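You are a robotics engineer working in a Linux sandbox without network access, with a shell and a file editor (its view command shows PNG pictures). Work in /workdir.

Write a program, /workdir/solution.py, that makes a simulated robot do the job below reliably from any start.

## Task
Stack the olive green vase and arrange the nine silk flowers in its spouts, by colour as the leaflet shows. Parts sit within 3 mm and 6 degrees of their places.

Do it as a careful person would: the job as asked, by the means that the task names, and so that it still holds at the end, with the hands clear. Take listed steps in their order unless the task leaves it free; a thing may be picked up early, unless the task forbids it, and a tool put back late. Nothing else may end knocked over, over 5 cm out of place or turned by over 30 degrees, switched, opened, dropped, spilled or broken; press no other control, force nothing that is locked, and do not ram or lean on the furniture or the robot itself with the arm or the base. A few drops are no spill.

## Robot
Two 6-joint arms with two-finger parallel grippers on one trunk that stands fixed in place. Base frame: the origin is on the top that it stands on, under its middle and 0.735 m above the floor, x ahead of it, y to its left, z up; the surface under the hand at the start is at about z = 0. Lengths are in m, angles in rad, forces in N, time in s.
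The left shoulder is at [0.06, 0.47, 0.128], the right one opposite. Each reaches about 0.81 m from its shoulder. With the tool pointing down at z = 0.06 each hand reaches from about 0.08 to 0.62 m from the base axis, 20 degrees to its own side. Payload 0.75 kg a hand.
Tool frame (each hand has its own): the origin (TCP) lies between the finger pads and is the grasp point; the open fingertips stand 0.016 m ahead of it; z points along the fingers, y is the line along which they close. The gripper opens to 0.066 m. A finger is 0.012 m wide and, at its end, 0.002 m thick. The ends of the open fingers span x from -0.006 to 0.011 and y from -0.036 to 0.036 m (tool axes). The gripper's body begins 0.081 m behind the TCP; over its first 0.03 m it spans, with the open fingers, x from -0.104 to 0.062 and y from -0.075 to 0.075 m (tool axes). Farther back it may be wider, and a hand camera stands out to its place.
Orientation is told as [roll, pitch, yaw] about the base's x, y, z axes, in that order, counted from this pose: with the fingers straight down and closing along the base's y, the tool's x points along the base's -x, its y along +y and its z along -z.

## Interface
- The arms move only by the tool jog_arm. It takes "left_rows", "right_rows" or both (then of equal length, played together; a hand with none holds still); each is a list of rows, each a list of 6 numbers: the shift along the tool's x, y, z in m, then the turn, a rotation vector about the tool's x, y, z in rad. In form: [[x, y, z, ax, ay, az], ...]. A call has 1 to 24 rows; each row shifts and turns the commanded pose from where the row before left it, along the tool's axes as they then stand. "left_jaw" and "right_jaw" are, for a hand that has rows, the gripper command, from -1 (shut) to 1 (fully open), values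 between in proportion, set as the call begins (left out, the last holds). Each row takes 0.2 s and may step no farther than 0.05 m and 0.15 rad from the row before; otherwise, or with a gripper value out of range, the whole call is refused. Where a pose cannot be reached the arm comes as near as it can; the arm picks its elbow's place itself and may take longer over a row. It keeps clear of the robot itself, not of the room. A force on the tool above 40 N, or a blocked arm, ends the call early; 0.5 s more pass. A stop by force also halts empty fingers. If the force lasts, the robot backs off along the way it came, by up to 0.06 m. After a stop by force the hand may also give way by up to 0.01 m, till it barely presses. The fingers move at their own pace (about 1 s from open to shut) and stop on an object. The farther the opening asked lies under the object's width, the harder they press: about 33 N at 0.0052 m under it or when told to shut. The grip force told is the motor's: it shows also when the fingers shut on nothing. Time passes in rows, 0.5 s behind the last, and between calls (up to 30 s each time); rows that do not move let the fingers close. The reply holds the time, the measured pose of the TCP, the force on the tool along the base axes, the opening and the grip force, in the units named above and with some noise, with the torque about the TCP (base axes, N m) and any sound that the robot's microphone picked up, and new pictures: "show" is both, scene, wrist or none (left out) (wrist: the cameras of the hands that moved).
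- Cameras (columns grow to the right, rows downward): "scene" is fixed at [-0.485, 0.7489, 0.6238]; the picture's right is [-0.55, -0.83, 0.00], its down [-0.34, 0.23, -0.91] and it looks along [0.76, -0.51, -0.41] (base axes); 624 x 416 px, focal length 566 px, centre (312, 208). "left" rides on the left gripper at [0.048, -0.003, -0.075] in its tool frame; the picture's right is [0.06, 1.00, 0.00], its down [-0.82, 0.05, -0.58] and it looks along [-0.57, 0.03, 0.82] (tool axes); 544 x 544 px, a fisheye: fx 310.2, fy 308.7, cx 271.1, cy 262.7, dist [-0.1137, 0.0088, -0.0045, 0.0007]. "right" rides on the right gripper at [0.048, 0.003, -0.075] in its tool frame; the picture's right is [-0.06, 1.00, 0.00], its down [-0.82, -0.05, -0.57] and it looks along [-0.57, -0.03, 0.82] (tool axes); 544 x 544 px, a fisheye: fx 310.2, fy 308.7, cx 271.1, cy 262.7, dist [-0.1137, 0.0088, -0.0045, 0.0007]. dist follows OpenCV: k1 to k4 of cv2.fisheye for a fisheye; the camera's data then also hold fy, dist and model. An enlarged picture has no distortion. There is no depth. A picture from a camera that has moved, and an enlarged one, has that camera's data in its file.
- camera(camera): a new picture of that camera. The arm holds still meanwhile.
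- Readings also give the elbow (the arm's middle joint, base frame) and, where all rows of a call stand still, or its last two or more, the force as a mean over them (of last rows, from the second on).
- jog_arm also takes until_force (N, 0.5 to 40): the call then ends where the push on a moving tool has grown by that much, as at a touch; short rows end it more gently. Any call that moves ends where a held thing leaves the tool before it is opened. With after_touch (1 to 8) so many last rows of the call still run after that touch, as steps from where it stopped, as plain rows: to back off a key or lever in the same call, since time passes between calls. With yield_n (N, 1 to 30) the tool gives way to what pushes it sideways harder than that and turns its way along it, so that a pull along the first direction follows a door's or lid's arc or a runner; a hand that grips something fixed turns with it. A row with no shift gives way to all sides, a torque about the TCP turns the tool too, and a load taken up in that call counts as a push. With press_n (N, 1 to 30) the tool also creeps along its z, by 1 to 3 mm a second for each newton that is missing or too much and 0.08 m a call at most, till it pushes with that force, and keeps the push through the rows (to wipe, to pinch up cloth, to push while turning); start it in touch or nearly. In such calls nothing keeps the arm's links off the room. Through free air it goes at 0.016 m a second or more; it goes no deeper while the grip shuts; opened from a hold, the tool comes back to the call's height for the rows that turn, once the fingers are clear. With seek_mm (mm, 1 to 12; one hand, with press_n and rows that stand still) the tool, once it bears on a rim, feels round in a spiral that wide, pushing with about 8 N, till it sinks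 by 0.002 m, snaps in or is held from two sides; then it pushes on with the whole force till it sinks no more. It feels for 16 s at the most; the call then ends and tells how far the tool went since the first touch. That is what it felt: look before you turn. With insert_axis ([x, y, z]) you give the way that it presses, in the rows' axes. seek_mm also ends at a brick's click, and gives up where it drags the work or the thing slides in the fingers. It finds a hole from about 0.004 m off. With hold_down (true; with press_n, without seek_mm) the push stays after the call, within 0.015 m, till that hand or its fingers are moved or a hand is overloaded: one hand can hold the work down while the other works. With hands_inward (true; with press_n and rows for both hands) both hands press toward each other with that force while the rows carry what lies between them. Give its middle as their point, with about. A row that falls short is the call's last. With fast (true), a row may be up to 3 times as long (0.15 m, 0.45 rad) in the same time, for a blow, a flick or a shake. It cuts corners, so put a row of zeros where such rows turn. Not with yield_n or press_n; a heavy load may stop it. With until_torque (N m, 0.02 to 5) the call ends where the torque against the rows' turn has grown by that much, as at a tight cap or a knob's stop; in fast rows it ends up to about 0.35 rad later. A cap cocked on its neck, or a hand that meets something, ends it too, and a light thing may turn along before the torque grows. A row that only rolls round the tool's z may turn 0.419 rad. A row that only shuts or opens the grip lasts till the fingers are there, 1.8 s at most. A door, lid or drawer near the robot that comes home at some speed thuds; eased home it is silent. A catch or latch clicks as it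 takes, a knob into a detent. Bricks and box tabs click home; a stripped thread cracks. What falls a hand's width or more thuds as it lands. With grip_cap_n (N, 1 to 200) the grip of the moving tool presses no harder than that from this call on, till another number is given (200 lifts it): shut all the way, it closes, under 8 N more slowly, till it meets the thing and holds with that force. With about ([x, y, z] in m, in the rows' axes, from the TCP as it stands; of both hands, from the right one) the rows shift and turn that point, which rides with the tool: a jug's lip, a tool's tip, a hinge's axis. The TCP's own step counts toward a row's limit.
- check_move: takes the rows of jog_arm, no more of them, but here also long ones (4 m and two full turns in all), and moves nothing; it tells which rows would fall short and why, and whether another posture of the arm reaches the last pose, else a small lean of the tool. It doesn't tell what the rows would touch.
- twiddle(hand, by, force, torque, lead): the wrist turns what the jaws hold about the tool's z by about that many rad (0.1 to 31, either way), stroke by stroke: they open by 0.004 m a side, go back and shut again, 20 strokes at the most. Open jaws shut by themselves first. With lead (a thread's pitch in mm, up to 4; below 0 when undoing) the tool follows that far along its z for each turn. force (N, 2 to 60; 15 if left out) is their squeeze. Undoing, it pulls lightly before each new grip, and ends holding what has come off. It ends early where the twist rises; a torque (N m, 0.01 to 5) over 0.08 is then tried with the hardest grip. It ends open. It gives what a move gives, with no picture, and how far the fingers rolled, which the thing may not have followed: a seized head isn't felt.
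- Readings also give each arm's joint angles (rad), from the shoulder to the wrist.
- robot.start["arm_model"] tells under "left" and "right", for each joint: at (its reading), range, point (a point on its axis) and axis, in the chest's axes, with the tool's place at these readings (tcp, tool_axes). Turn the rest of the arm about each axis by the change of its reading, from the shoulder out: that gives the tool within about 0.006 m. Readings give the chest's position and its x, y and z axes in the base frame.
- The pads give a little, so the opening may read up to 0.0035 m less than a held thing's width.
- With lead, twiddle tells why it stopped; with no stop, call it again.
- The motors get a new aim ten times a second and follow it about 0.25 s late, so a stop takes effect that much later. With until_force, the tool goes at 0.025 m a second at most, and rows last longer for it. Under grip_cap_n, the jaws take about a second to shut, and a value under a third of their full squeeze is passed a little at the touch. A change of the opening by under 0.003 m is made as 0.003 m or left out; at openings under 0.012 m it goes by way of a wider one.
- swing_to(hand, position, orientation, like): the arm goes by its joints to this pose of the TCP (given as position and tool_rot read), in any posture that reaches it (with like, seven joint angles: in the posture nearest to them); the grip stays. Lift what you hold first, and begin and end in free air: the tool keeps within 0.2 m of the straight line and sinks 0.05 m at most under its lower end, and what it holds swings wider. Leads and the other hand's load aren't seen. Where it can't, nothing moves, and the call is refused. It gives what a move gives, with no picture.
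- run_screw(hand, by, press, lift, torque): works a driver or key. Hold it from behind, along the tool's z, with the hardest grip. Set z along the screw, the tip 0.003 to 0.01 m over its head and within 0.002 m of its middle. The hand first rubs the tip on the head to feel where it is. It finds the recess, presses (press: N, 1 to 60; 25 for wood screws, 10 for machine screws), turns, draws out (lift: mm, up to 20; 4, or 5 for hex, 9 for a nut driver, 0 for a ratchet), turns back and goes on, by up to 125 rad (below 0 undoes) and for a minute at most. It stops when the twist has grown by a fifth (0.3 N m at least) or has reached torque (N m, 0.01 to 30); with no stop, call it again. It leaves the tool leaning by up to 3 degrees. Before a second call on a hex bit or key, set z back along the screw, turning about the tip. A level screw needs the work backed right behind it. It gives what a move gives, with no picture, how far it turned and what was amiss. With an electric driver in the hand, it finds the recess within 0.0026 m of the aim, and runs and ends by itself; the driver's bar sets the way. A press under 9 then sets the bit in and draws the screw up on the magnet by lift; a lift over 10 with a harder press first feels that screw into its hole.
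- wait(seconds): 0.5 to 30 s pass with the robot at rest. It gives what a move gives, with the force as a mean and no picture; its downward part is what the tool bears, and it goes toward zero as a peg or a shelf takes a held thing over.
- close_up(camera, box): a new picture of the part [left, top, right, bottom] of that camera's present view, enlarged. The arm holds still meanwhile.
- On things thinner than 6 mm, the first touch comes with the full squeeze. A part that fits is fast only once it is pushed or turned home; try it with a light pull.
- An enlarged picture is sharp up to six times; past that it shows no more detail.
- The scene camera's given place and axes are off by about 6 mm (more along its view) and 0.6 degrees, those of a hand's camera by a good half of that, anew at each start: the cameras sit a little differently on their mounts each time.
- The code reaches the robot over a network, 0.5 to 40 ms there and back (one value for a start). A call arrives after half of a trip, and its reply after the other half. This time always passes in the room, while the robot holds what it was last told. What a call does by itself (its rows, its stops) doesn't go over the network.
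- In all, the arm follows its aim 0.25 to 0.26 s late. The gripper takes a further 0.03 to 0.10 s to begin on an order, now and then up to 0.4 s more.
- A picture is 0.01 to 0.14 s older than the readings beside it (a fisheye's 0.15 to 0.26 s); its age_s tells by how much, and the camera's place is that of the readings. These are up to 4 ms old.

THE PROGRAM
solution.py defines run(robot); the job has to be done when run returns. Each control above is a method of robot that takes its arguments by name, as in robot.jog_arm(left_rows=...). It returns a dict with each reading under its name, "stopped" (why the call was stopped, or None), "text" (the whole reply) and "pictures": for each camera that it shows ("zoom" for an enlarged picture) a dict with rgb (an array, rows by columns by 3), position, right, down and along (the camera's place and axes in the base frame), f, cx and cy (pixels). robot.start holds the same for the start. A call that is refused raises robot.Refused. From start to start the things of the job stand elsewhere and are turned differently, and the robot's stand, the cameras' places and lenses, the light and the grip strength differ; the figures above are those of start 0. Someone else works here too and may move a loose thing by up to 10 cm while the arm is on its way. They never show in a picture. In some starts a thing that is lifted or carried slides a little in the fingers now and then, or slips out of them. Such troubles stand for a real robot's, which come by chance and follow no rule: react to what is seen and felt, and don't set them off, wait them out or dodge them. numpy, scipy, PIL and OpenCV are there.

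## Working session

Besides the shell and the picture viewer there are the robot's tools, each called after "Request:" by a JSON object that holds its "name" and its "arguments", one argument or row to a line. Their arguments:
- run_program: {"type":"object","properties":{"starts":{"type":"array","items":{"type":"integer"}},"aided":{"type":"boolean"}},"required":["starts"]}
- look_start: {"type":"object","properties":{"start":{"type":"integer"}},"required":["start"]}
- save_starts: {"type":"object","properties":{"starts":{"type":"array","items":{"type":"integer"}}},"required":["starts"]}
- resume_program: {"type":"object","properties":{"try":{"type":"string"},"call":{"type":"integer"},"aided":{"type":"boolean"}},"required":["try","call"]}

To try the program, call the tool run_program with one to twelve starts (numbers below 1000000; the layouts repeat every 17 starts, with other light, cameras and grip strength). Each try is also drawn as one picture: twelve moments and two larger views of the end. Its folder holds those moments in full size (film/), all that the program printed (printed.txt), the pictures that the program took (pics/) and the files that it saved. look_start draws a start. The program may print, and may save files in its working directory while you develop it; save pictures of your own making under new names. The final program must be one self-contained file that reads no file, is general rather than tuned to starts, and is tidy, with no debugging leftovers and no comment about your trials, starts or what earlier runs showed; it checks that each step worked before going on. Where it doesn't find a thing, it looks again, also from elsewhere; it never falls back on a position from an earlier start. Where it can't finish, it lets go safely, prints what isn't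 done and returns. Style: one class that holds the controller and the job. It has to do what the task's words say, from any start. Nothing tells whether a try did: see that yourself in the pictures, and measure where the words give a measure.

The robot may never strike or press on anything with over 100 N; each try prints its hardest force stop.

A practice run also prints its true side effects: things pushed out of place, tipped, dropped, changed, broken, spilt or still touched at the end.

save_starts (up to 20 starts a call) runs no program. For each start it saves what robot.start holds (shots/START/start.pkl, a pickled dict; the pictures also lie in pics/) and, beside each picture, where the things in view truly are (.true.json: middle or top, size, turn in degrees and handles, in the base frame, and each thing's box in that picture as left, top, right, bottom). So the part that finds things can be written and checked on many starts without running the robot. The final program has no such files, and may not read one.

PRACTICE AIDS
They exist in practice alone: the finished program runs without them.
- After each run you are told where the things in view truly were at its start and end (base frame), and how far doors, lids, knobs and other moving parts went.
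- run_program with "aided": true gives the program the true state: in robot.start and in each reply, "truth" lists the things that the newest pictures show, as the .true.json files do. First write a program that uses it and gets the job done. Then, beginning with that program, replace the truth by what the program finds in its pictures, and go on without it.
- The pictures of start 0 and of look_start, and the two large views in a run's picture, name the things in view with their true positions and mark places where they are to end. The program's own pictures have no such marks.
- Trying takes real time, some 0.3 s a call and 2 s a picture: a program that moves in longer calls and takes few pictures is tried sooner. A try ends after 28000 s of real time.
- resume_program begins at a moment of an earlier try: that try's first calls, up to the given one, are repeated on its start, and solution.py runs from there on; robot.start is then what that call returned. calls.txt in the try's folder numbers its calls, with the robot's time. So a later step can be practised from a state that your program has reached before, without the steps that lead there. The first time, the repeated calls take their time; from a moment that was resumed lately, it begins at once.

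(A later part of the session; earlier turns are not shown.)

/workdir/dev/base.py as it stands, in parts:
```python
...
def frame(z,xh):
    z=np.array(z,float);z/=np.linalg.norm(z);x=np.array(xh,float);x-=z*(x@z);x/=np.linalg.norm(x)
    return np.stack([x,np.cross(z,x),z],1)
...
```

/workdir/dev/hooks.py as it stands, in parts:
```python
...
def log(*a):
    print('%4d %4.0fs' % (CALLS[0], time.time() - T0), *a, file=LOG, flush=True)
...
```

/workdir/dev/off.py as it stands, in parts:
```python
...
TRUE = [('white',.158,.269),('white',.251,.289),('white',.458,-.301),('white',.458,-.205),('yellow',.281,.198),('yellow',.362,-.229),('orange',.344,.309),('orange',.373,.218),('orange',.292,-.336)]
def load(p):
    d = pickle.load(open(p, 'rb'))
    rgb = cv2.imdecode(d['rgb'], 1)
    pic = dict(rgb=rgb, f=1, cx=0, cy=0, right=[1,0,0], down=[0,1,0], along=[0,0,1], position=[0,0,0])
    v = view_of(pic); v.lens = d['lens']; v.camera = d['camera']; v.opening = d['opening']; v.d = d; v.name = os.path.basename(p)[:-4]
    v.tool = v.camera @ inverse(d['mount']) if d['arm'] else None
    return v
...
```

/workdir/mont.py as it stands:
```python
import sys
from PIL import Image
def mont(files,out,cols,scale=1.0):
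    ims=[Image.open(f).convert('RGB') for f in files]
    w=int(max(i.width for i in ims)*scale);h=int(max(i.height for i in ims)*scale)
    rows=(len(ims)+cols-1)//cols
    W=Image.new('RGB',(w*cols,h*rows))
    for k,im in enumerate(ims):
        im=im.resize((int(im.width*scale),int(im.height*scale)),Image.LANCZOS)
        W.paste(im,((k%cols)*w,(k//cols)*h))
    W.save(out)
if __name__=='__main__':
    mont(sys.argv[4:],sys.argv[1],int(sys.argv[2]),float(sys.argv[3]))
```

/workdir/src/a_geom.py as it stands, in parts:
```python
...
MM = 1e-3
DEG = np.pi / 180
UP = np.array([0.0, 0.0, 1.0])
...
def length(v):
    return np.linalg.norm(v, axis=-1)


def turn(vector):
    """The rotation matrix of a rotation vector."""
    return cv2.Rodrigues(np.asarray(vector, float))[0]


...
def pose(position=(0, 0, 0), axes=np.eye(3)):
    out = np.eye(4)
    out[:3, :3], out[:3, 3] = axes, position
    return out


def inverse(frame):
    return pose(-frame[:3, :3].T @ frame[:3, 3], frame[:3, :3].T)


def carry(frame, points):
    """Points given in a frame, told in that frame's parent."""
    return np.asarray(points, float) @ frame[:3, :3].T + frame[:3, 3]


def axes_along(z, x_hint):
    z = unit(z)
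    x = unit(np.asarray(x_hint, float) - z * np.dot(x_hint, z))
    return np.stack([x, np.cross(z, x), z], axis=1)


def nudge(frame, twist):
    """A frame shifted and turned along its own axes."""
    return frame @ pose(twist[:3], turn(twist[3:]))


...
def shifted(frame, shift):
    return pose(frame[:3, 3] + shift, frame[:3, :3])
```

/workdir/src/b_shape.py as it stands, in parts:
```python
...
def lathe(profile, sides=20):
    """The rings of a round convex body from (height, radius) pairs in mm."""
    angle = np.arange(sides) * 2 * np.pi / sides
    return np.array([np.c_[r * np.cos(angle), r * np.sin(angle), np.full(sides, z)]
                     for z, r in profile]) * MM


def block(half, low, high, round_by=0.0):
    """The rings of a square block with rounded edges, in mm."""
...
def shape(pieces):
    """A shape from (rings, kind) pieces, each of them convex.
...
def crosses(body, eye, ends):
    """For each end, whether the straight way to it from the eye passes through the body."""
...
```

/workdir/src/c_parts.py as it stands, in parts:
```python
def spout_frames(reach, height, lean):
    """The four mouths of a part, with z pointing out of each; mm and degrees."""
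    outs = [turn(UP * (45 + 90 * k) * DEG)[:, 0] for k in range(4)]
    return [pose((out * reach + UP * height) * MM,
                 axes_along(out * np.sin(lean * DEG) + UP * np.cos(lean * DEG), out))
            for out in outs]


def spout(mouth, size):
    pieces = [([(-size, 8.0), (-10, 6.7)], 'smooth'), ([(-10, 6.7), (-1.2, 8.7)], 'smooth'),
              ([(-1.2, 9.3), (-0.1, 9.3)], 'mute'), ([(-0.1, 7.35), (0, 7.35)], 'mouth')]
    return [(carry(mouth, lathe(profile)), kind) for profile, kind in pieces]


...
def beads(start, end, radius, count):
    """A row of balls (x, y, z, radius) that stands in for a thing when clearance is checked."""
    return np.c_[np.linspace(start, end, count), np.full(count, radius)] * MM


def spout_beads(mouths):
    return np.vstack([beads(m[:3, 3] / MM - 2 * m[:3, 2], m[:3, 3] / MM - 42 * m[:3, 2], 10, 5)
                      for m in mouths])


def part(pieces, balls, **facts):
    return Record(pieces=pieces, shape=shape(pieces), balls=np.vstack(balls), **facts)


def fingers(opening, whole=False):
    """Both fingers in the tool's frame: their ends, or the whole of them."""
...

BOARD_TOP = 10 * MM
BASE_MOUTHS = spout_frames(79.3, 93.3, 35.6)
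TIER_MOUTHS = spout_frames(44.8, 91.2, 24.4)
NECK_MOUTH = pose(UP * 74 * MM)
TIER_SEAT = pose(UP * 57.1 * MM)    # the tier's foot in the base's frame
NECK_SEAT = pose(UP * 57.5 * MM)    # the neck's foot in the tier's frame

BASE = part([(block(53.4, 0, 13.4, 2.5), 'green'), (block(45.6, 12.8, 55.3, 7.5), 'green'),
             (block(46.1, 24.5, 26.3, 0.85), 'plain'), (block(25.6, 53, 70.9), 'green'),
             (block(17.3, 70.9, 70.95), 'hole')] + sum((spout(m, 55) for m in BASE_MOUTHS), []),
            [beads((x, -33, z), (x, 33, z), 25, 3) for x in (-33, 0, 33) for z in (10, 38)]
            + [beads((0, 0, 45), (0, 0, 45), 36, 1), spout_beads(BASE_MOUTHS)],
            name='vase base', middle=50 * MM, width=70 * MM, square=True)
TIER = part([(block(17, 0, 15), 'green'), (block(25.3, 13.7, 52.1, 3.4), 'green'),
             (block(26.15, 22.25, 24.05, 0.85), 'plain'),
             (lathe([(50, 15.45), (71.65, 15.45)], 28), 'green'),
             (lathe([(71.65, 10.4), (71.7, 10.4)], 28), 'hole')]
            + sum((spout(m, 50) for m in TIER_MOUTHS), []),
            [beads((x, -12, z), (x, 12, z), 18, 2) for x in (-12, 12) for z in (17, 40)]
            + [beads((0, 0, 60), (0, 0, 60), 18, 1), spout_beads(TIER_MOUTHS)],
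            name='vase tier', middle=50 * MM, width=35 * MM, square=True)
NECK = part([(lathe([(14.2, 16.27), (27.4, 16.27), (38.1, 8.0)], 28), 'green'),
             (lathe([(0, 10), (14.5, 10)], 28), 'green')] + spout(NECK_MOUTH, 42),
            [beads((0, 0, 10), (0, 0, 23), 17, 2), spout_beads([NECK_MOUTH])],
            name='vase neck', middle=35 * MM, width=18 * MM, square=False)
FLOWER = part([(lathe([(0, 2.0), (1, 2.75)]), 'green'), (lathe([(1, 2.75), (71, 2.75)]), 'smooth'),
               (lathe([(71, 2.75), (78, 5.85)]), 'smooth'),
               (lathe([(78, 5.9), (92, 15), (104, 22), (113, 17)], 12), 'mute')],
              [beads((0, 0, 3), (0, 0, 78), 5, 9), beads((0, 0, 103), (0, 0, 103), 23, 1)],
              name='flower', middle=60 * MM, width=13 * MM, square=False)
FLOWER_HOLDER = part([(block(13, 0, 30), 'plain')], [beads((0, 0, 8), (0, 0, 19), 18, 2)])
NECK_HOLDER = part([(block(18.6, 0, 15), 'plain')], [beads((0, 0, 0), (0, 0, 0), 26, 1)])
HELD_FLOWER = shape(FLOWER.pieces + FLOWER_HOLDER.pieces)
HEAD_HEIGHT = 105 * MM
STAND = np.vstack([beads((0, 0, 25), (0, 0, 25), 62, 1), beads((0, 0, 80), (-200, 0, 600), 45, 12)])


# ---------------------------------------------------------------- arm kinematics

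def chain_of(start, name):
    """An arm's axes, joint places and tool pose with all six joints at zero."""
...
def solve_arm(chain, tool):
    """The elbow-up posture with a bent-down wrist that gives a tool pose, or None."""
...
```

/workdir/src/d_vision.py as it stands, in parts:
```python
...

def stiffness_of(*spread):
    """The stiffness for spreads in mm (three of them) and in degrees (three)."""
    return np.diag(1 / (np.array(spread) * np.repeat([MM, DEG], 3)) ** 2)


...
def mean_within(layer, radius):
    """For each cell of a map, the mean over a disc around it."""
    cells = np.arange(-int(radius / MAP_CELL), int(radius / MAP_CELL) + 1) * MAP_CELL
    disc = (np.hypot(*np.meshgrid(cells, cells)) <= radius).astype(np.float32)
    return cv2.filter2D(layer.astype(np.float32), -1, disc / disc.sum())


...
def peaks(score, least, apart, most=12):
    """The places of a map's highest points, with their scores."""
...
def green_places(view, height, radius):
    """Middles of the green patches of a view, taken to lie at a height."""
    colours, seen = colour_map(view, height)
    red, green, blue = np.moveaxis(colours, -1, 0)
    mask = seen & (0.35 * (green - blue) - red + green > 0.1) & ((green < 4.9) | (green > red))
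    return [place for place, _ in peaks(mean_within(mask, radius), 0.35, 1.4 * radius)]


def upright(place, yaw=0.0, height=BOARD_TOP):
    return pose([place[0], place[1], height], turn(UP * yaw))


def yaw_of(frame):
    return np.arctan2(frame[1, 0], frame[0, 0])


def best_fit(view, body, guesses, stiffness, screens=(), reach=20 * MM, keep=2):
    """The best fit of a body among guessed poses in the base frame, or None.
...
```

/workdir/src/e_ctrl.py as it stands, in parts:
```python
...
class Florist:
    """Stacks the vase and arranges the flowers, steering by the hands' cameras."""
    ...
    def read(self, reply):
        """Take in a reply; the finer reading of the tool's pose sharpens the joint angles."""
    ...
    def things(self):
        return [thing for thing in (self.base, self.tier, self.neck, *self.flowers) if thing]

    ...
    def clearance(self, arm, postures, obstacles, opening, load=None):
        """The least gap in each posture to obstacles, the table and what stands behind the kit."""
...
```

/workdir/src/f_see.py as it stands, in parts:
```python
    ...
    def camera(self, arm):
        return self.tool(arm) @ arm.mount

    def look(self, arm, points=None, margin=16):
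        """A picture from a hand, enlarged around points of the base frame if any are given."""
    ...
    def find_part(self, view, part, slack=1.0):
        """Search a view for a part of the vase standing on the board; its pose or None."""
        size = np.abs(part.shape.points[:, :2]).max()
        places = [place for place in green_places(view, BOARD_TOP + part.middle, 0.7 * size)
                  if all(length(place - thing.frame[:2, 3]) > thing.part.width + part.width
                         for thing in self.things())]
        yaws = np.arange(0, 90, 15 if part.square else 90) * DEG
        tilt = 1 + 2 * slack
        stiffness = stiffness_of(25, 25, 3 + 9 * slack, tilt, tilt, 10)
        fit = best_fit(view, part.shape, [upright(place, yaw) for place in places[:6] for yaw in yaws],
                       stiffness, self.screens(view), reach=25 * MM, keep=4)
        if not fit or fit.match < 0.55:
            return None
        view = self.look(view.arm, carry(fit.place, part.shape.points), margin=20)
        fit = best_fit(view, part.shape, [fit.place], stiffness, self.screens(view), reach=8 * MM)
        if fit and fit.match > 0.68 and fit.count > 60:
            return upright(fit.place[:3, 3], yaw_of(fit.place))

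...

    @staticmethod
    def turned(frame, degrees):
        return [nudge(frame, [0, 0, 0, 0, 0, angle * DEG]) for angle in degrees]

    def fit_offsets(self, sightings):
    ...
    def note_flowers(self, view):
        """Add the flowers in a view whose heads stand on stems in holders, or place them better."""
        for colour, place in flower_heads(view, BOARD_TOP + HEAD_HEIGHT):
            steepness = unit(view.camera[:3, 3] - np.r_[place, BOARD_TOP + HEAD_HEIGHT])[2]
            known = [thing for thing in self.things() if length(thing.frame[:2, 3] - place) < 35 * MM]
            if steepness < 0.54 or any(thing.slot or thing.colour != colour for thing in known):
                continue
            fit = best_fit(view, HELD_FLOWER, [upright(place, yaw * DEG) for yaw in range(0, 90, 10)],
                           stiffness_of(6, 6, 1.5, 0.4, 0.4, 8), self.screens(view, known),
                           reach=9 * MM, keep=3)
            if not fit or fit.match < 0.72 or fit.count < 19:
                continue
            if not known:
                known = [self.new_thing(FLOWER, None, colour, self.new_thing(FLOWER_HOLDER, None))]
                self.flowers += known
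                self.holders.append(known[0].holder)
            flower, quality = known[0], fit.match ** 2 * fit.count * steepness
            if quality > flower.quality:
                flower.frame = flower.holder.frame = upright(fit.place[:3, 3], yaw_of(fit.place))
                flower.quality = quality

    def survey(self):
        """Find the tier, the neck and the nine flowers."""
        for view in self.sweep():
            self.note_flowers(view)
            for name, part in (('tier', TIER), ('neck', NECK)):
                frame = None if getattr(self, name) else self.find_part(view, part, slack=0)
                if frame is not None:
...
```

Request:
{"name": "run_program", "arguments": {
  "starts": [3,6]
}}

```text
start 3: the program ran to its end; ended at 175 s after 76 calls; force stops 0; side effects: none; picture: runs/009_start3/film.png
truly, at the start (base frame, m): vase tier middle [0.186, 0.137, 0.057], turned -78.0 degrees; vase neck middle [0.254, -0.206, 0.047], turned -78.0 degrees; silk marigold middle [0.344, 0.309, 0.067], turned -78.0 degrees; silk marigold middle [0.362, -0.229, 0.067], turned -78.0 degrees; silk marigold middle [0.292, -0.336, 0.067], turned -78.0 degrees; silk marigold middle [0.281, 0.198, 0.067], turned -78.0 degrees; silk daisy middle [0.458, -0.301, 0.067], turned -78.0 degrees; silk daisy middle [0.158, 0.269, 0.067], turned -78.0 degrees; silk daisy middle [0.251, 0.289, 0.067], turned -78.0 degrees; silk daisy middle [0.458, -0.205, 0.067], turned -78.0 degrees; silk marigold middle [0.373, 0.218, 0.067], turned -78.0 degrees; spouted vase middle [0.252, -0.028, 0.059], turned -78.0 degrees; flower kit board middle [0.335, -0.01, 0.02], turned -78.0 degrees; leaflet middle [0.566, 0.431, 0.133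], turned -84.0 degrees
truly, at the end (base frame, m): vase tier middle [0.186, 0.137, 0.057], turned -78.0 degrees; vase neck middle [0.254, -0.206, 0.047], turned -78.0 degrees; silk marigold middle [0.344, 0.309, 0.067], turned -78.0 degrees; silk marigold middle [0.362, -0.229, 0.067], turned -78.0 degrees; silk marigold middle [0.292, -0.336, 0.067], turned -78.0 degrees; silk marigold middle [0.281, 0.198, 0.067], turned -78.0 degrees; silk daisy middle [0.458, -0.301, 0.067], turned -78.0 degrees; silk daisy middle [0.158, 0.269, 0.067], turned -78.0 degrees; silk daisy middle [0.251, 0.289, 0.067], turned -78.0 degrees; silk daisy middle [0.458, -0.205, 0.067], turned -78.0 degrees; silk marigold middle [0.373, 0.218, 0.067], turned -78.0 degrees; colour fan deck middle [0.25, -0.625, 0.009], turned -4.0 degrees; leaflet middle [0.566, 0.431, 0.133], turned -84.0 degrees; spouted vase middle [0.252, -0.028, 0.059], turned -78.0 degrees

start 6: the program ran to its end; ended at 172 s after 75 calls; force stops 0; side effects: none; picture: runs/009_start6/film.png
truly, at the start (base frame, m): vase tier middle [0.186, 0.137, 0.057], turned -78.0 degrees; vase neck middle [0.254, -0.206, 0.047], turned -78.0 degrees; silk marigold middle [0.344, 0.309, 0.067], turned -78.0 degrees; silk marigold middle [0.362, -0.229, 0.067], turned -78.0 degrees; silk marigold middle [0.292, -0.336, 0.067], turned -78.0 degrees; silk marigold middle [0.281, 0.198, 0.067], turned -78.0 degrees; silk daisy middle [0.458, -0.301, 0.067], turned -78.0 degrees; silk daisy middle [0.158, 0.269, 0.067], turned -78.0 degrees; silk daisy middle [0.251, 0.289, 0.067], turned -78.0 degrees; silk daisy middle [0.458, -0.205, 0.067], turned -78.0 degrees; silk marigold middle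 [0.373, 0.218, 0.067], turned -78.0 degrees; spouted vase middle [0.252, -0.028, 0.059], turned -78.0 degrees; flower kit board middle [0.335, -0.01, 0.02], turned -78.0 degrees; leaflet middle [0.558, 0.421, 0.133], turned -82.0 degrees
truly, at the end (base frame, m): vase tier middle [0.186, 0.137, 0.057], turned -78.0 degrees; vase neck middle [0.254, -0.206, 0.047], turned -78.0 degrees; silk marigold middle [0.344, 0.309, 0.067], turned -78.0 degrees; silk marigold middle [0.362, -0.229, 0.067], turned -78.0 degrees; silk marigold middle [0.292, -0.336, 0.067], turned -78.0 degrees; silk marigold middle [0.281, 0.198, 0.067], turned -78.0 degrees; silk daisy middle [0.458, -0.301, 0.067], turned -78.0 degrees; silk daisy middle [0.158, 0.269, 0.067], turned -78.0 degrees; silk daisy middle [0.251, 0.289, 0.067], turned -78.0 degrees; silk daisy middle [0.458, -0.205, 0.067], turned -78.0 degrees; silk marigold middle [0.373, 0.218, 0.067], turned -78.0 degrees; colour fan deck middle [0.25, -0.625, 0.009], turned -4.0 degrees; leaflet middle [0.558, 0.421, 0.133], turned -82.0 degrees; spouted vase middle [0.252, -0.028, 0.059], turned -78.0 degrees
```

```bash
cd /workdir && grep -v move runs/009_start3/log.txt; grep -v move runs/009_start6/log.txt; grep move runs/009_start3/log.txt | awk '{print $1,$2,$4,$5,$6}' | tr '\n' ';'; ls runs/009_start3/v/*.jpg | wc -l
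```

```text
  30   49s CAL left [ 1.7  0.7 -0.3 -3.1  1.9 -1.7] [ 50.   -1.8 -74.9] 0.96
  30   49s CAL right [ 1.4  1.1 -0.7 -2.8  3.   2.7] [ 45.1   2.8 -70.3] 0.96
  76  132s THING vase base None [240.  -28.2  10. ] yaw 12.1 tilt 0.0
  76  132s THING vase tier None [180.5 135.9  10. ] yaw 12.1 tilt 0.0
  76  132s THING flower orange [365.6 215.8  10. ] yaw 10.5 tilt 0.0
  76  132s THING flower orange [339.4 308.3  10. ] yaw 11.3 tilt 0.0
  76  132s THING flower white [ 446.9 -298.1   10. ] yaw 17.6 tilt 0.0
  76  132s THING flower white [ 447.4 -203.5   10. ] yaw 10.3 tilt 0.0
  76  132s THING flower orange [ 282.7 -336.2   10. ] yaw 11.8 tilt 0.0
  76  132s THING flower yellow [ 350.6 -230.4   10. ] yaw 11.2 tilt 0.0
  76  132s THING flower yellow [270.  194.6  10. ] yaw 14.5 tilt 0.0
  76  132s THING flower white [240.7 284.6  10. ] yaw 10.9 tilt 0.0
  76  132s THING flower white [148.6 264.4  10. ] yaw 10.7 tilt 0.0
  30   48s CAL left [-0.2  0.3  0.1  1.3  2.  -2.7] [ 48.9  -3.  -72.8] 0.97
  30   48s CAL right [ 1.8  0.8 -0.4 -3.7  0.5 -0.8] [ 46.7   5.3 -72.1] 0.9
  75  130s THING vase base None [244.9 -28.   10. ] yaw 12.7 tilt 0.0
  75  130s THING vase tier None [181.5 135.7  10. ] yaw 12.9 tilt 0.0
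  75  130s THING flower white [241.6 287.4  10. ] yaw 11.3 tilt 0.0
  75  130s THING flower orange [366.2 219.6  10. ] yaw 11.0 tilt 0.0
  75  130s THING flower orange [336.6 310.7  10. ] yaw 17.3 tilt 0.0
  75  130s THING flower white [ 452.8 -297.1   10. ] yaw 11.4 tilt 0.0
  75  130s THING flower white [ 451.3 -199.4   10. ] yaw 11.7 tilt 0.0
  75  130s THING flower yellow [ 355.2 -228.    10. ] yaw 11.0 tilt 0.0
  75  130s THING flower orange [ 286.2 -333.6   10. ] yaw 16.3 tilt 0.0
  75  130s THING flower white [148.8 266.1  10. ] yaw 17.5 tilt 0.0
  75  130s THING flower yellow [275.6 198.2  10. ] yaw 12.4 tilt 0.0
3 5s l 19 d167;4 7s r 14 d101;7 11s r 8 d129;9 14s r 18 d109;11 17s r 16 d74;14 21s r 23 d92;16 25s r 15 d73;19 30s r 27 d301;21 33s l 25 d320;23 37s l 17 d93;25 40s l 16 d75;27 44s l 20 d87;29 48s l 16 d72;31 51s l 17 d213;34 56s l 12 d101;37 61s l 12 d72;38 63s r 19 d162;40 67s r 12 d97;42 71s r 12 d69;44 74s r 12 d135;46 78s r 20 d228;49 82s r 24 d220;50 83s l 8 d71;52 87s l 12 d137;54 92s l 20 d227;56 97s l 13 d28;59 101s l 23 d154;61 105s l 18 d137;64 110s l 25 d328;66 114s l 10 d56;67 117s r 22 d214;70 122s r 23 d161;72 126s r 18 d133;75 131s r 25 d323;34
```

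```bash
cd /workdir && cat > /tmp/a.py <<'EOF'
exec(open('/workdir/dev/off.py').read())
for run in ('009_start3','009_start6'):
  for p in sorted(glob.glob(f'/workdir/runs/{run}/v/*.pkl')):
    v = load(p)
    if int(v.name)<31: continue
    f=[(round(f[3],2),f[4],(v.camera@f[2])[:3,3].round(3).tolist()) for f in v.d['fits'] if f[0]==len(NECK.shape.points)]
    print(run[-1],v.name,v.lens.dist is None,sorted(f)[::-1][:2])
EOF
python3 /tmp/a.py
```

```text
3 0032 False [(np.float64(0.62), 26, [0.167, 0.116, 0.01]), (np.float64(0.56), 27, [0.157, 0.103, 0.01])]
3 0033 True [(np.float64(0.33), 114, [0.167, 0.116, 0.01])]
3 0035 False []
3 0036 True []
3 0039 False []
3 0041 False [(np.float64(0.27), 15, [0.169, 0.073, 0.01])]
3 0043 False [(np.float64(0.28), 18, [0.194, 0.085, 0.01])]
3 0045 False []
3 0047 False []
3 0051 False []
3 0053 False []
3 0055 False []
3 0057 False []
3 0060 False []
3 0062 False []
3 0065 False []
3 0068 False []
3 0071 False [(0.0, 0, [0.13, 0.166, 0.01])]
3 0073 False []
3 0076 False []
6 0032 False []
6 0033 True []
6 0035 False []
6 0038 False []
6 0040 False []
6 0042 False []
6 0044 False []
6 0046 False []
6 0050 False []
6 0052 False [(np.float64(0.47), 32, [0.495, 0.359, 0.01]), (np.float64(0.34), 32, [0.486, 0.366, 0.01])]
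6 0054 False []
6 0056 False []
6 0059 False []
6 0061 False []
6 0064 False []
6 0067 False []
6 0070 False []
6 0072 False []
6 0075 False []
```

```bash
cd /workdir && python3 - <<'EOF'
s=open('src/d_vision.py').read()
s=s.replace("peaks(mean_within(mask, radius), 0.35, 1.4 * radius)]","peaks(mean_within(mask, radius), 0.35, 1.4 * radius, 60)]")
s=s.replace('''def upright(''','''def hidden(screens, eye, point):
    return any(crosses(screen, carry(inverse(place), eye), carry(inverse(place), [point]))[0]
               for screen, place in screens)


def upright(''')
open('src/d_vision.py','w').write(s)
s=open('src/f_see.py').read()
s=s.replace('''        places = [place for place in green_places(view, BOARD_TOP + part.middle, 0.7 * size)
                  if all(length(place - thing.frame[:2, 3]) > thing.part.width + part.width
                         for thing in self.things())]
''','''        height, screens = BOARD_TOP + part.middle, self.screens(view)
        places = [place for place in green_places(view, height, 0.7 * size)
                  if all(length(place - thing.frame[:2, 3]) > thing.part.width + part.width
                         for thing in self.things())
                  and not hidden(screens, view.camera[:3, 3], np.r_[place, height])]
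''')
s=s.replace('''for place in places[:6] for yaw in yaws],
                       stiffness, self.screens(view), reach=25 * MM, keep=4)''','''for place in places[:8] for yaw in yaws],
                       stiffness, screens, reach=25 * MM, keep=4)''')
open('src/f_see.py','w').write(s)
EOF
cat > /tmp/a.py <<'EOF'
exec(open('/workdir/dev/off.py').read())
for run in ('009_start3','009_start6'):
  for p in sorted(glob.glob(f'/workdir/runs/{run}/v/*.pkl')):
    v = load(p)
    if int(v.name)<31 or v.lens.dist is None: continue
    pl=[p for p in green_places(v,0.045,0.0114) if length(p-[.248,-.206])<0.04]
    if pl:
        fit=best_fit(v,NECK.shape,[upright(p) for p in pl],stiffness_of(25,25,3,1,1,10),[(fingers(v.opening,True),v.tool)],reach=25*MM,keep=4)
        print(run[-1],v.name,[(p*1e3).round().tolist() for p in pl],fit and (round(fit.match,2),fit.count,fit.place[:3,3]*1e3))
EOF
python3 /tmp/a.py
```

```text
3 0035 [[246.0, -188.0]] (np.float64(0.38), 13, array([ 250.6, -185.6,   10. ]))
3 0043 [[238.0, -216.0]] (np.float64(0.66), 32, array([ 245.3, -205.6,   10.1]))
3 0045 [[244.0, -216.0]] (np.float64(0.74), 31, array([ 244. , -205.6,   10. ]))
3 0051 [[240.0, -186.0], [246.0, -204.0]] (np.float64(0.77), 22, array([ 246.5, -206.2,   10. ]))
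3 0055 [[240.0, -194.0], [248.0, -208.0]] (np.float64(0.74), 23, array([ 245.1, -204. ,    9.9]))
3 0057 [[238.0, -194.0]] (np.float64(0.71), 24, array([ 245. , -205.8,   10.1]))
3 0060 [[246.0, -198.0], [248.0, -182.0]] (np.float64(0.72), 25, array([ 247.3, -199.7,   10.4]))
3 0062 [[246.0, -202.0], [254.0, -188.0], [244.0, -218.0], [240.0, -234.0]] (np.float64(0.77), 26, array([ 244.7, -214.6,    9.6]))
3 0068 [[234.0, -200.0]] (np.float64(0.55), 29, array([ 240.9, -205.4,   10. ]))
3 0071 [[252.0, -212.0]] (np.float64(0.73), 30, array([ 244.9, -205.2,   10.1]))
3 0076 [[240.0, -216.0]] (np.float64(0.76), 29, array([ 243.6, -204.3,   10. ]))
6 0035 [[250.0, -182.0]] (np.float64(0.44), 16, array([ 252.3, -178.7,    9.9]))
6 0038 [[246.0, -204.0]] (np.float64(0.81), 26, array([ 248.1, -206.2,    9.8]))
6 0042 [[240.0, -214.0]] (np.float64(0.66), 32, array([ 247.2, -204. ,   10. ]))
6 0044 [[250.0, -214.0], [240.0, -186.0]] (np.float64(0.67), 30, array([ 248.5, -203.5,   10. ]))
6 0046 [[242.0, -200.0]] (np.float64(0.68), 22, array([ 249.9, -206.1,   10.1]))
6 0050 [[246.0, -176.0], [252.0, -192.0]] (np.float64(0.77), 22, array([ 251.5, -196.4,   10.1]))
6 0054 [[244.0, -190.0], [252.0, -204.0]] (np.float64(0.67), 24, array([ 250.5, -200.8,   10. ]))
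6 0056 [[242.0, -188.0]] (np.float64(0.75), 24, array([ 248.9, -200.9,   10.2]))
6 0059 [[254.0, -192.0], [258.0, -176.0]] (np.float64(0.77), 26, array([ 255.4, -197.6,   10.1]))
6 0061 [[252.0, -200.0], [256.0, -184.0], [252.0, -216.0], [268.0, -196.0]] (np.float64(0.75), 28, array([ 252.1, -209.9,    9.8]))
6 0070 [[256.0, -212.0]] (np.float64(0.61), 31, array([ 248. , -206.1,   10.1]))
6 0075 [[244.0, -214.0]] (np.float64(0.59), 29, array([ 249. , -203.3,   10.1]))
```

```bash
cd /workdir && python3 mont.py /tmp/m.png 3 0.8 runs/009_start3/v/0036.jpg runs/009_start6/v/0033.jpg runs/009_start3/v/0043.jpg
```

```text
(no output)
```

View /tmp/m.png

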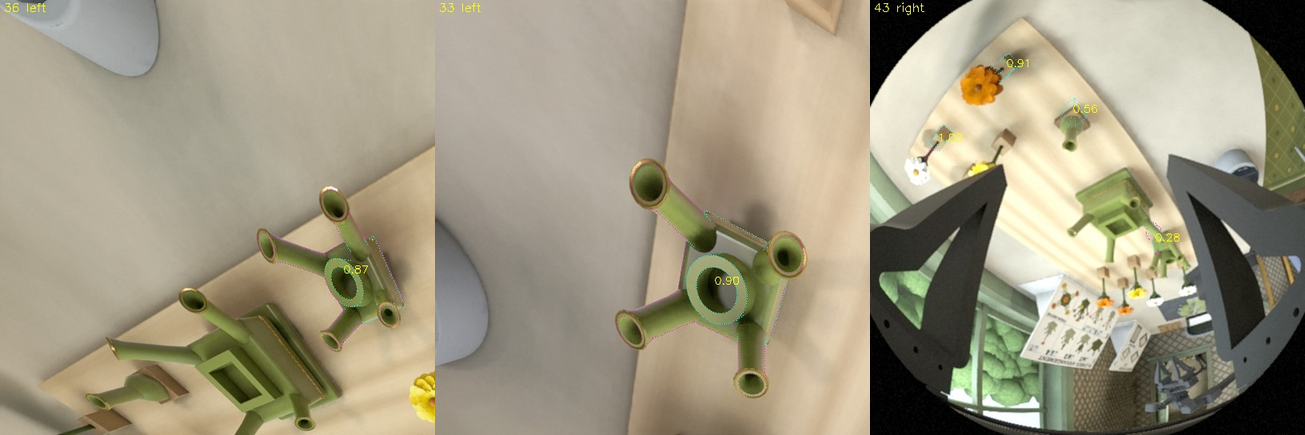

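```bash
cd /workdir && python3 - <<'EOF'
s=open('src/c_parts.py').read()
s=s.replace('''def part(pieces, balls, **facts):
    return Record(pieces=pieces, shape=shape(pieces), balls=np.vstack(balls), **facts)
''','''def part(pieces, balls, holder=None, **facts):
    """A kind of thing; 'standing' is its shape as it is laid out, in its holder if it has one."""
    return Record(pieces=pieces, shape=shape(pieces), balls=np.vstack(balls), holder=holder,
                  standing=shape(pieces + (holder.pieces if holder else [])), **facts)


def grasp_pose(height, lean):
    """The tool's pose in a part's frame, the pads on its axis and the camera on its foot's side."""
    axes = axes_along([np.sin(lean * DEG), 0, -np.cos(lean * DEG)], -UP)
    return pose(UP * height * MM - axes @ PAD, axes)
''')
a=s.index('BOARD_TOP = '); b=s.index('# ---------------------------------------------------------------- arm kinematics')
s=s[:a]+'''BOARD_TOP = 10 * MM
HEAD_HEIGHT = 105 * MM
PAD = np.array([3.5, 0, 8]) * MM    # the middle between the fingers' ends, in the tool's frame
BASE_MOUTHS = spout_frames(79.3, 93.3, 35.6)
TIER_MOUTHS = spout_frames(44.8, 91.2, 24.4)
NECK_MOUTH = pose(UP * 74 * MM)
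BASE_SOCKET = pose(UP * 70.9 * MM)
TIER_SOCKET = pose(UP * 71.65 * MM)

FLOWER_HOLDER = part([(block(13, 0, 30), 'plain')], [beads((0, 0, 8), (0, 0, 19), 18, 2)])
NECK_HOLDER = part([(block(18.6, 0, 15), 'plain')], [beads((0, 0, 0), (0, 0, 0), 26, 1)])
BASE = part([(block(53.4, 0, 13.4, 2.5), 'green'), (block(45.6, 12.8, 55.3, 7.5), 'green'),
             (block(46.1, 24.5, 26.3, 0.85), 'plain'), (block(25.6, 53, 70.9), 'green'),
             (block(17.3, 70.9, 70.95), 'hole')] + sum((spout(m, 55) for m in BASE_MOUTHS), []),
            [beads((x, -33, z), (x, 33, z), 25, 3) for x in (-33, 0, 33) for z in (10, 38)]
            + [beads((0, 0, 45), (0, 0, 45), 36, 1), spout_beads(BASE_MOUTHS)],
            name='vase base', middle=50 * MM, width=70 * MM)
TIER = part([(block(17, 0, 15), 'green'), (block(25.3, 13.7, 52.1, 3.4), 'green'),
             (block(26.15, 22.25, 24.05, 0.85), 'plain'),
             (lathe([(50, 15.45), (71.65, 15.45)], 28), 'green'),
             (lathe([(71.65, 10.4), (71.7, 10.4)], 28), 'hole')]
            + sum((spout(m, 50) for m in TIER_MOUTHS), []),
            [beads((x, -12, z), (x, 12, z), 18, 2) for x in (-12, 12) for z in (17, 40)]
            + [beads((0, 0, 60), (0, 0, 60), 18, 1), spout_beads(TIER_MOUTHS)],
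            name='vase tier', middle=50 * MM, width=35 * MM, depth=13.7 * MM,
            grasps=[grasp_pose(63, lean) for lean in (6, 10)], spins=range(0, 360, 90),
            thickness=31 * MM, opening=42 * MM, approach=55 * MM, lift=30 * MM)
NECK = part([(lathe([(14.2, 16.27), (27.4, 16.27), (38.1, 8.0)], 28), 'green'),
             (lathe([(0, 10), (14.5, 10)], 28), 'green')] + spout(NECK_MOUTH, 42),
            [beads((0, 0, 10), (0, 0, 23), 17, 2), spout_beads([NECK_MOUTH])], NECK_HOLDER,
            name='vase neck', middle=35 * MM, width=18 * MM, depth=14.2 * MM,
            grasps=[grasp_pose(52, lean) for lean in (50, 62)], spins=range(0, 360, 15),
            thickness=14 * MM, opening=40 * MM, approach=45 * MM, lift=35 * MM)
FLOWER = part([(lathe([(0, 2.0), (1, 2.75)]), 'green'), (lathe([(1, 2.75), (71, 2.75)]), 'smooth'),
               (lathe([(71, 2.75), (78, 5.85)]), 'smooth'),
               (lathe([(78, 5.9), (92, 15), (104, 22), (113, 17)], 12), 'mute')],
              [beads((0, 0, 3), (0, 0, 78), 5, 9), beads((0, 0, 103), (0, 0, 103), 23, 1)],
              FLOWER_HOLDER, name='flower', middle=60 * MM, width=13 * MM, depth=35 * MM,
              grasps=[grasp_pose(62, lean) for lean in (58, 68)], spins=range(0, 360, 15),
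              thickness=5.5 * MM, opening=28 * MM, approach=45 * MM, lift=48 * MM)
STAND = np.vstack([beads((0, 0, 25), (0, 0, 25), 62, 1), beads((0, 0, 80), (-200, 0, 600), 45, 12)])


'''+s[b:]
open('src/c_parts.py','w').write(s)

s=open('src/a_geom.py').read()
s+='''

def lifted(frame, distance):
    """A frame moved along its own z."""
    return frame @ pose(UP * distance)


def spun(frame, degrees):
    """A frame turned about its own z."""
    return frame @ pose(axes=turn(UP * degrees * DEG))
'''
open('src/a_geom.py','w').write(s)

s=open('src/d_vision.py').read()
s=s.replace('''def stiffness_of(*spread):
    """The stiffness for spreads in mm (three of them) and in degrees (three)."""
    return np.diag(1 / (np.array(spread) * np.repeat([MM, DEG], 3)) ** 2)
''','''def stiffness_of(*spread, pivot=0.0):
    """The stiffness for spreads in mm (three) and in degrees (three) about a point on the z axis."""
    lever = np.eye(6)
    lever[0, 4], lever[1, 3] = pivot, -pivot
    return lever.T @ np.diag(1 / (np.array(spread) * np.repeat([MM, DEG], 3)) ** 2) @ lever
''')
open('src/d_vision.py','w').write(s)

s=open('src/f_see.py').read()
s=s.replace("yaws = np.arange(0, 90, 15 if part.square else 90) * DEG","yaws = np.arange(0, 90, 15) * DEG")
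s=s.replace("fit = best_fit(view, part.shape, [upright(place, yaw) for place in places[:8] for yaw in yaws],","fit = best_fit(view, part.standing,\n                       [upright(place, yaw) for place in places[:8] for yaw in yaws],")
s=s.replace("view = self.look(view.arm, carry(fit.place, part.shape.points), margin=20)","view = self.look(view.arm, carry(fit.place, part.standing.points), margin=20)")
s=s.replace("fit = best_fit(view, part.shape, [fit.place], stiffness, self.screens(view), reach=8 * MM)","fit = best_fit(view, part.standing, self.turned(fit.place, (0, -8, 8)), stiffness,\n                       self.screens(view), reach=8 * MM)")
s=s.replace("HELD_FLOWER","FLOWER.standing")
s=s.replace("return [nudge(frame, [0, 0, 0, 0, 0, angle * DEG]) for angle in degrees]","return [spun(frame, angle) for angle in degrees]")
s=s.replace('''    @staticmethod
    def new_thing(part, frame, colour=None, holder=None):
        return Record(part=part, frame=frame, colour=colour, holder=holder, slot=None, quality=0.0)
''','''    def new_thing(self, part, frame, colour=None):
        """A thing found as it is laid out; once it is set into the vase it has a slot."""
        holder = part.holder and Record(part=part.holder, frame=frame)
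        self.holders += [holder] if holder else []
        return Record(part=part, frame=frame, colour=colour, holder=holder, slot=None, quality=0.0)

    @staticmethod
    def relocate(thing, frame):
        thing.frame = frame
        if thing.holder:
            thing.holder.frame = frame
''')
s=s.replace('''            if not known:
                known = [self.new_thing(FLOWER, None, colour, self.new_thing(FLOWER_HOLDER, None))]
                self.flowers += known
                self.holders.append(known[0].holder)
            flower, quality = known[0], fit.match ** 2 * fit.count * steepness
            if quality > flower.quality:
                flower.frame = flower.holder.frame = upright(fit.place[:3, 3], yaw_of(fit.place))
                flower.quality = quality
''','''            frame = upright(fit.place[:3, 3], yaw_of(fit.place))
            if not known:
                known = [self.new_thing(FLOWER, frame, colour)]
                self.flowers += known
            quality = fit.match ** 2 * fit.count * steepness
            if quality > known[0].quality:
                known[0].quality = quality
                self.relocate(known[0], frame)
''')
open('src/f_see.py','w').write(s)
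EOF
cat > src/g_plan.py <<'EOF'

    # ------------------------------------------------------------ planning

    def make_slots(self):
        """The places to fill, stage by stage, as the leaflet shows them.

        The base's marigolds go by the diagonals as seen from the robot: yellow far left and
        near right, orange far right and near left.
        """
        def slot(owner, mouth, part, colour=None):
            return Record(owner=owner, mouth=mouth, part=part, colour=colour, thing=None, tries=0)

        marigolds = []
        for mouth in BASE_MOUTHS:
            ahead, left, _ = self.base.frame[:3, :3] @ mouth[:3, 3]
            marigolds.append(slot('base', mouth, FLOWER, 'yellow' if ahead * left > 0 else 'orange'))
        return [[slot('base', BASE_SOCKET, TIER)], [slot('tier', TIER_SOCKET, NECK)],
                [slot('neck', NECK_MOUTH, FLOWER, 'orange')],
                [slot('tier', mouth, FLOWER, 'white') for mouth in TIER_MOUTHS], marigolds]

    def seat(self, slot):
        """The pose of a part that sits home in a slot."""
        return lifted(getattr(self, slot.owner).frame @ slot.mouth, -slot.part.depth)

    def worth(self, arm, tools, obstacles, opening):
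        """How good a row of tool poses is, by the room around the arm and the ease of its joints."""
        postures = [solve_arm(arm.chain, tool) for tool in tools]
        if any(posture is None for posture in postures):
            return -np.inf
        ease = self.ease(arm, postures)
        if ease < 0:
            return -np.inf
        gap = self.clearance(arm, postures, obstacles, opening).min()
        if gap < 2 * MM:
            return -np.inf
        twist = np.abs(np.array(postures)[:, [3, 5]]).max(0).sum()
        return np.log(min(gap, 22 * MM) / (22 * MM)) + min(ease, 0.4) * 2.5 - 0.12 * twist

    def best_spin(self, arm, part, frame, grasp, ignore=()):
        """The best turn about a part's axis at which to take it from a pose or set it there.

        Gives its worth and the turn in degrees.
        """
        obstacles = self.obstacles(arm, ignore, other_arm=False)
        within = carry(inverse(frame), obstacles[:, :3])
        obstacles = obstacles[(length(within[:, :2]) > 8 * MM) | (within[:, 2] > 60 * MM)]
        options = []
        for spin in part.spins:
            tool = spun(frame, spin) @ grasp
            tools = [tool, lifted(tool, -part.approach),
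                     shifted(tool, frame[:3, 2] * (part.lift + 15 * MM))]
            options.append((self.worth(arm, tools, obstacles, part.opening), spin))
        return max(options)

    def choose(self, stage):
        """The next slot of a stage, with the thing, the arm and the grasp for it, or None.

        Things are shared out among all open slots of their kind, and the hardest goes first.
        """
        first = next(slot for slot in stage if not slot.thing)
        slots = [slot for slot in sum(self.stages, []) if not slot.thing and slot.part is first.part
                 and slot.colour == first.colour and (slot in stage or self.owner_ready(slot))]
        things = [thing for thing in self.things() if not thing.slot and thing.part is first.part
                  and thing.colour == first.colour]
        ways = [(arm, grasp) for arm in self.arms for grasp in first.part.grasps]
        takes = np.array([[self.best_spin(arm, thing.part, thing.frame, grasp, [thing])[0]
                           for arm, grasp in ways] for thing in things]).reshape(-1, len(ways))
        sets = np.array([[self.best_spin(arm, slot.part, self.seat(slot), grasp)[0]
                          for arm, grasp in ways] for slot in slots])
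        worths = np.maximum(sets[:, None] + takes, -100)
        pairs = [(worths[i, j].max(), i, j)
                 for i, j in zip(*linear_sum_assignment(-worths.max(2)))
                 if worths[i, j].max() > -100 and any(slots[i] is slot for slot in stage)]
        if not pairs:
            return None
        _, i, j = min(pairs)
        return slots[i], things[j], *ways[worths[i, j].argmax()]

    def owner_ready(self, slot):
        return slot.owner == 'base' or getattr(self, slot.owner).slot is not None

    def settle(self, frame):
        """Take the base to stand at a pose, and with it all that sits in it."""
        self.base.frame = frame
        for slot in sum(self.stages, []):
            if slot.thing:
                slot.thing.frame = self.seat(slot)
EOF
sed -i 's/ and (slot in stage or self.owner_ready(slot))\]/ and self.owner_ready(slot)]/' src/g_plan.py
cat > /tmp/a.py <<'EOF'
exec(open('/workdir/dev/off.py').read())
import time
start=pickle.load(open('/workdir/shots/0/start.pkl','rb'))
f=Florist(Record(start=start))
Y=12*DEG
f.base=f.new_thing(BASE,upright((.252,-.028),Y)); f.tier=f.new_thing(TIER,upright((.186,.137),Y)); f.neck=f.new_thing(NECK,upright((.254,-.206),Y))
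f.flowers=[f.new_thing(FLOWER,upright((x,y),Y),c) for c,x,y in TRUE]
f.stages=f.make_slots()
for stage in f.stages:
    while any(not s.thing for s in stage):
        t=time.time()
        slot,thing,arm,grasp=f.choose(stage)
        a=f.best_spin(arm,thing.part,thing.frame,grasp,[thing]); b=f.best_spin(arm,slot.part,f.seat(slot),grasp)
        def info(fr,sp,ig):
            tool=spun(fr,sp)@grasp; q=solve_arm(arm.chain,tool)
            ob=f.obstacles(arm,ig,False); w=carry(inverse(fr),ob[:,:3]); ob=ob[(length(w[:,:2])>8*MM)|(w[:,2]>.06)]
            return 'z%s q%s gap%.0f'%((tool[:3,2]*10).round().astype(int),(q/DEG).round().astype(int),1e3*f.clearance(arm,[q,solve_arm(arm.chain,lifted(tool,-thing.part.approach))],ob,thing.part.opening).min())
        print(slot.owner,slot.colour,(f.seat(slot)[:2,3]*1e3).round(),'<-',(thing.frame[:2,3]*1e3).round(),arm.name,'a%.0f'%(np.arccos(-grasp[2,2])/DEG),'%.1fs'%(time.time()-t))
        print('    take %.2f'%a[0],info(thing.frame,a[1],[thing]),' set %.2f'%b[0],info(f.seat(slot),b[1],[]))
        slot.thing=thing; thing.slot=slot; f.settle(f.base.frame)
EOF
python3 /tmp/a.py
```

```text
base None [252. -28.] <- [186. 137.] left a10 0.0s
    take 0.97 z[  0  -2 -10] q[ 68   1 119   2  50 -11] gap28  set 0.98 z[  0  -2 -10] q[ 68  30  64   2  76 -10] gap48
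tier None [252. -28.] <- [ 254. -206.] right a50 0.2s
    take 0.60 z[ 8  0 -6] q[ 82   3 135 -64  58 129] gap23  set 0.29 z[-2  7 -6] q[ 52   5 106  54  46 -81] gap14
neck orange [252. -28.] <- [ 292. -336.] right a58 0.4s
    take 0.60 z[-4  8 -5] q[  -4   11  128   47   83 -146] gap50  set 0.69 z[-2  8 -5] q[ 50   2 105  62  49 -85] gap59
tier white [227. -11.] <- [251. 289.] left a58 0.6s
    take 0.23 z[ 0 -8 -5] q[   2   -5  151   70   65 -141] gap17  set 0.57 z[-3 -8 -5] q[  56    6  111   74   46 -129] gap25
tier white [277. -45.] <- [ 458. -205.] right a58 0.4s
    take 0.30 z[ 4 -8 -5] q[ 53  44  69 -50  98 123] gap22  set 0.60 z[-1  9 -3] q[ 40   6 118  93  53 -98] gap26
tier white [269.  -3.] <- [158. 269.] left a58 0.3s
    take 0.55 z[ 8  0 -5] q[112  -4 150 -57  74 146] gap50  set 0.55 z[-3 -9 -1] q[  41   18  108   96   68 -120] gap31
tier white [235. -53.] <- [ 458. -301.] right a58 0.2s
    take 0.61 z[-2  8 -5] q[   0   28   99   57   80 -127] gap36  set 0.54 z[ 9  1 -3] q[ 95  12 110 -75  79 143] gap26
base yellow [284.  21.] <- [281. 198.] left a58 0.3s
    take 0.60 z[ 8  4 -5] q[ 79  17 118 -56  78 136] gap50  set -1.36 z[ 6 -6 -6] q[ 69   5 122 -89  22 147] gap8
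base orange [203.   4.] <- [344. 309.] left a58 0.4s
    take 0.51 z[ 8  4 -5] q[ 62   5 137 -70  65 137] gap21  set 0.25 z[ 5 -8  0] q[  90   16  138 -146   68  149] gap35
base yellow [220. -77.] <- [ 362. -229.] right a58 0.2s
    take 0.60 z[-4  8 -5] q[  13   22  110   57   79 -132] gap35  set -0.45 z[-5  7 -4] q[  40    9  123   72   71 -168] gap23Traceback (most recent call last):
  File "/tmp/a.py", line 12, in <module>
    slot,thing,arm,grasp=f.choose(stage)
    ^^^^^^^^^^^^^^^^^^^^
TypeError: cannot unpack non-iterable NoneType object
```

```bash
cd /workdir && cat > /tmp/a.py <<'EOF'
exec(open('/workdir/dev/off.py').read())
start=pickle.load(open('/workdir/shots/0/start.pkl','rb'))
f=Florist(Record(start=start))
print(f.arms[0].chain.limits/DEG)
Y=12*DEG
f.base=f.new_thing(BASE,upright((.252,-.028),Y)); f.tier=f.new_thing(TIER,upright((.186,.137),Y)); f.neck=f.new_thing(NECK,upright((.254,-.206),Y))
f.flowers=[f.new_thing(FLOWER,upright((x,y),Y),c) for c,x,y in TRUE]
f.stages=f.make_slots()
S=sum(f.stages,[])
for s,t in zip(S,[f.tier,f.neck]+f.flowers): s.thing=t; t.slot=s
f.settle(f.base.frame)
for slot in S[3:]:
  fr=f.seat(slot)
  for arm in f.arms:
    ob=f.obstacles(arm,[slot.thing],False); w=carry(inverse(fr),ob[:,:3]); ob=ob[(length(w[:,:2])>8*MM)|(w[:,2]>.06)]
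    res=[]
    for lean in (50,58,68,80,92):
      for sp in range(0,360,10):
        tool=spun(fr,sp)@grasp_pose(62,lean)
        qs=[solve_arm(arm.chain,t) for t in (tool,lifted(tool,-.045),shifted(tool,fr[:3,2]*.063))]
        if any(q is None for q in qs): continue
        g=f.clearance(arm,qs,ob,.028).min(); qs=np.array(qs)
        if g>0.003 and qs[:,2].min()>0.55 and qs[:,2].max()<arm.chain.limits[2,1]-.1 and qs[:,4].min()>0.15: res.append((min(g,.02)*50+min(qs[:,4].min(),.6),lean,sp,round(g*1e3),(qs[0]/DEG).round().astype(int).tolist(),round(f.ease(arm,qs),2)))
    res.sort(reverse=True)
    best={}
    for r in res: best.setdefault(r[1],r[1:])
    if best: print(slot.owner,(fr[:2,3]*1e3).round(),arm.name,len(res),*list(best.values())[:3])
EOF
python3 /tmp/a.py
```

```text
[[-175.  175.]
 [-104.   70.]
 [   2.  178.]
 [-175.  175.]
 [-105.  126.]
 [-175.  175.]]
tier [269.  -3.] left 3 (80, 250, 6, [69, 8, 131, -161, 49, -169], np.float64(-0.02)) (68, 250, 6, [66, 3, 128, -168, 29, -166], np.float64(-0.09)) (50, 270, 4, [69, 1, 112, -46, 19, 85], np.float64(0.03))
tier [227. -11.] left 7 (50, 100, 10, [61, 1, 115, 70, 31, -116], np.float64(0.24)) (80, 110, 6, [55, 11, 126, 125, 61, -169], np.float64(0.0)) (68, 110, 6, [58, 5, 125, 119, 43, -160], np.float64(0.16))
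tier [227. -11.] right 7 (50, 260, 10, [91, 10, 103, -66, 54, 68], np.float64(0.65)) (58, 250, 6, [94, 14, 105, -80, 62, 87], np.float64(0.78)) (80, 250, 6, [94, 16, 118, -111, 68, 115], np.float64(0.83))
tier [235. -53.] left 2 (50, 100, 10, [91, 38, 59, -58, 83, 64], np.float64(0.02))
tier [235. -53.] right 10 (50, 100, 10, [92, 14, 97, -57, 85, 140], np.float64(0.5)) (58, 250, 6, [42, 3, 119, 80, 65, -142], np.float64(0.47)) (80, 250, 6, [39, 16, 118, 92, 86, -157], np.float64(0.21))
tier [277. -45.] right 6 (50, 100, 10, [47, 0, 117, 71, 33, -61], np.float64(0.27)) (58, 110, 6, [43, 2, 121, 95, 42, -92], np.float64(0.42)) (80, 110, 6, [46, 7, 133, 139, 56, -132], np.float64(0.54))
base [284.  21.] left 30 (80, 260, 23, [69, 16, 135, -155, 61, -157], np.float64(0.16)) (68, 250, 28, [58, 12, 136, 175, 52, -144], np.float64(-0.11)) (58, 240, 29, [49, 11, 133, 145, 48, -130], np.float64(0.42))
base [203.   4.] left 37 (80, 110, 29, [58, 20, 135, 136, 75, 164], np.float64(0.02)) (68, 150, 25, [87, 23, 139, -154, 83, 155], np.float64(0.21)) (58, 160, 20, [94, 20, 134, -133, 73, 150], np.float64(0.32))
base [203.   4.] right 2 (58, 290, 7, [89, 10, 112, -71, 31, 49], np.float64(0.23)) (80, 280, 4, [89, 13, 126, -136, 43, 116], np.float64(0.38))
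base [220. -77.] left 1 (58, 70, 7, [91, 34, 74, -57, 58, 46], np.float64(0.41))
base [220. -77.] right 70 (80, 260, 23, [37, 23, 121, 83, 92, -179], np.float64(-0.18)) (68, 270, 24, [38, 15, 119, 74, 81, -172], np.float64(-0.04)) (58, 270, 23, [40, 9, 123, 72, 71, -168], np.float64(0.02))
base [301. -60.] right 35 (80, 100, 23, [43, 16, 136, 149, 63, -131], np.float64(0.36)) (68, 120, 29, [33, 22, 123, 114, 72, -118], np.float64(0.73)) (58, 160, 24, [30, 41, 90, 85, 99, -120], np.float64(0.3))
```

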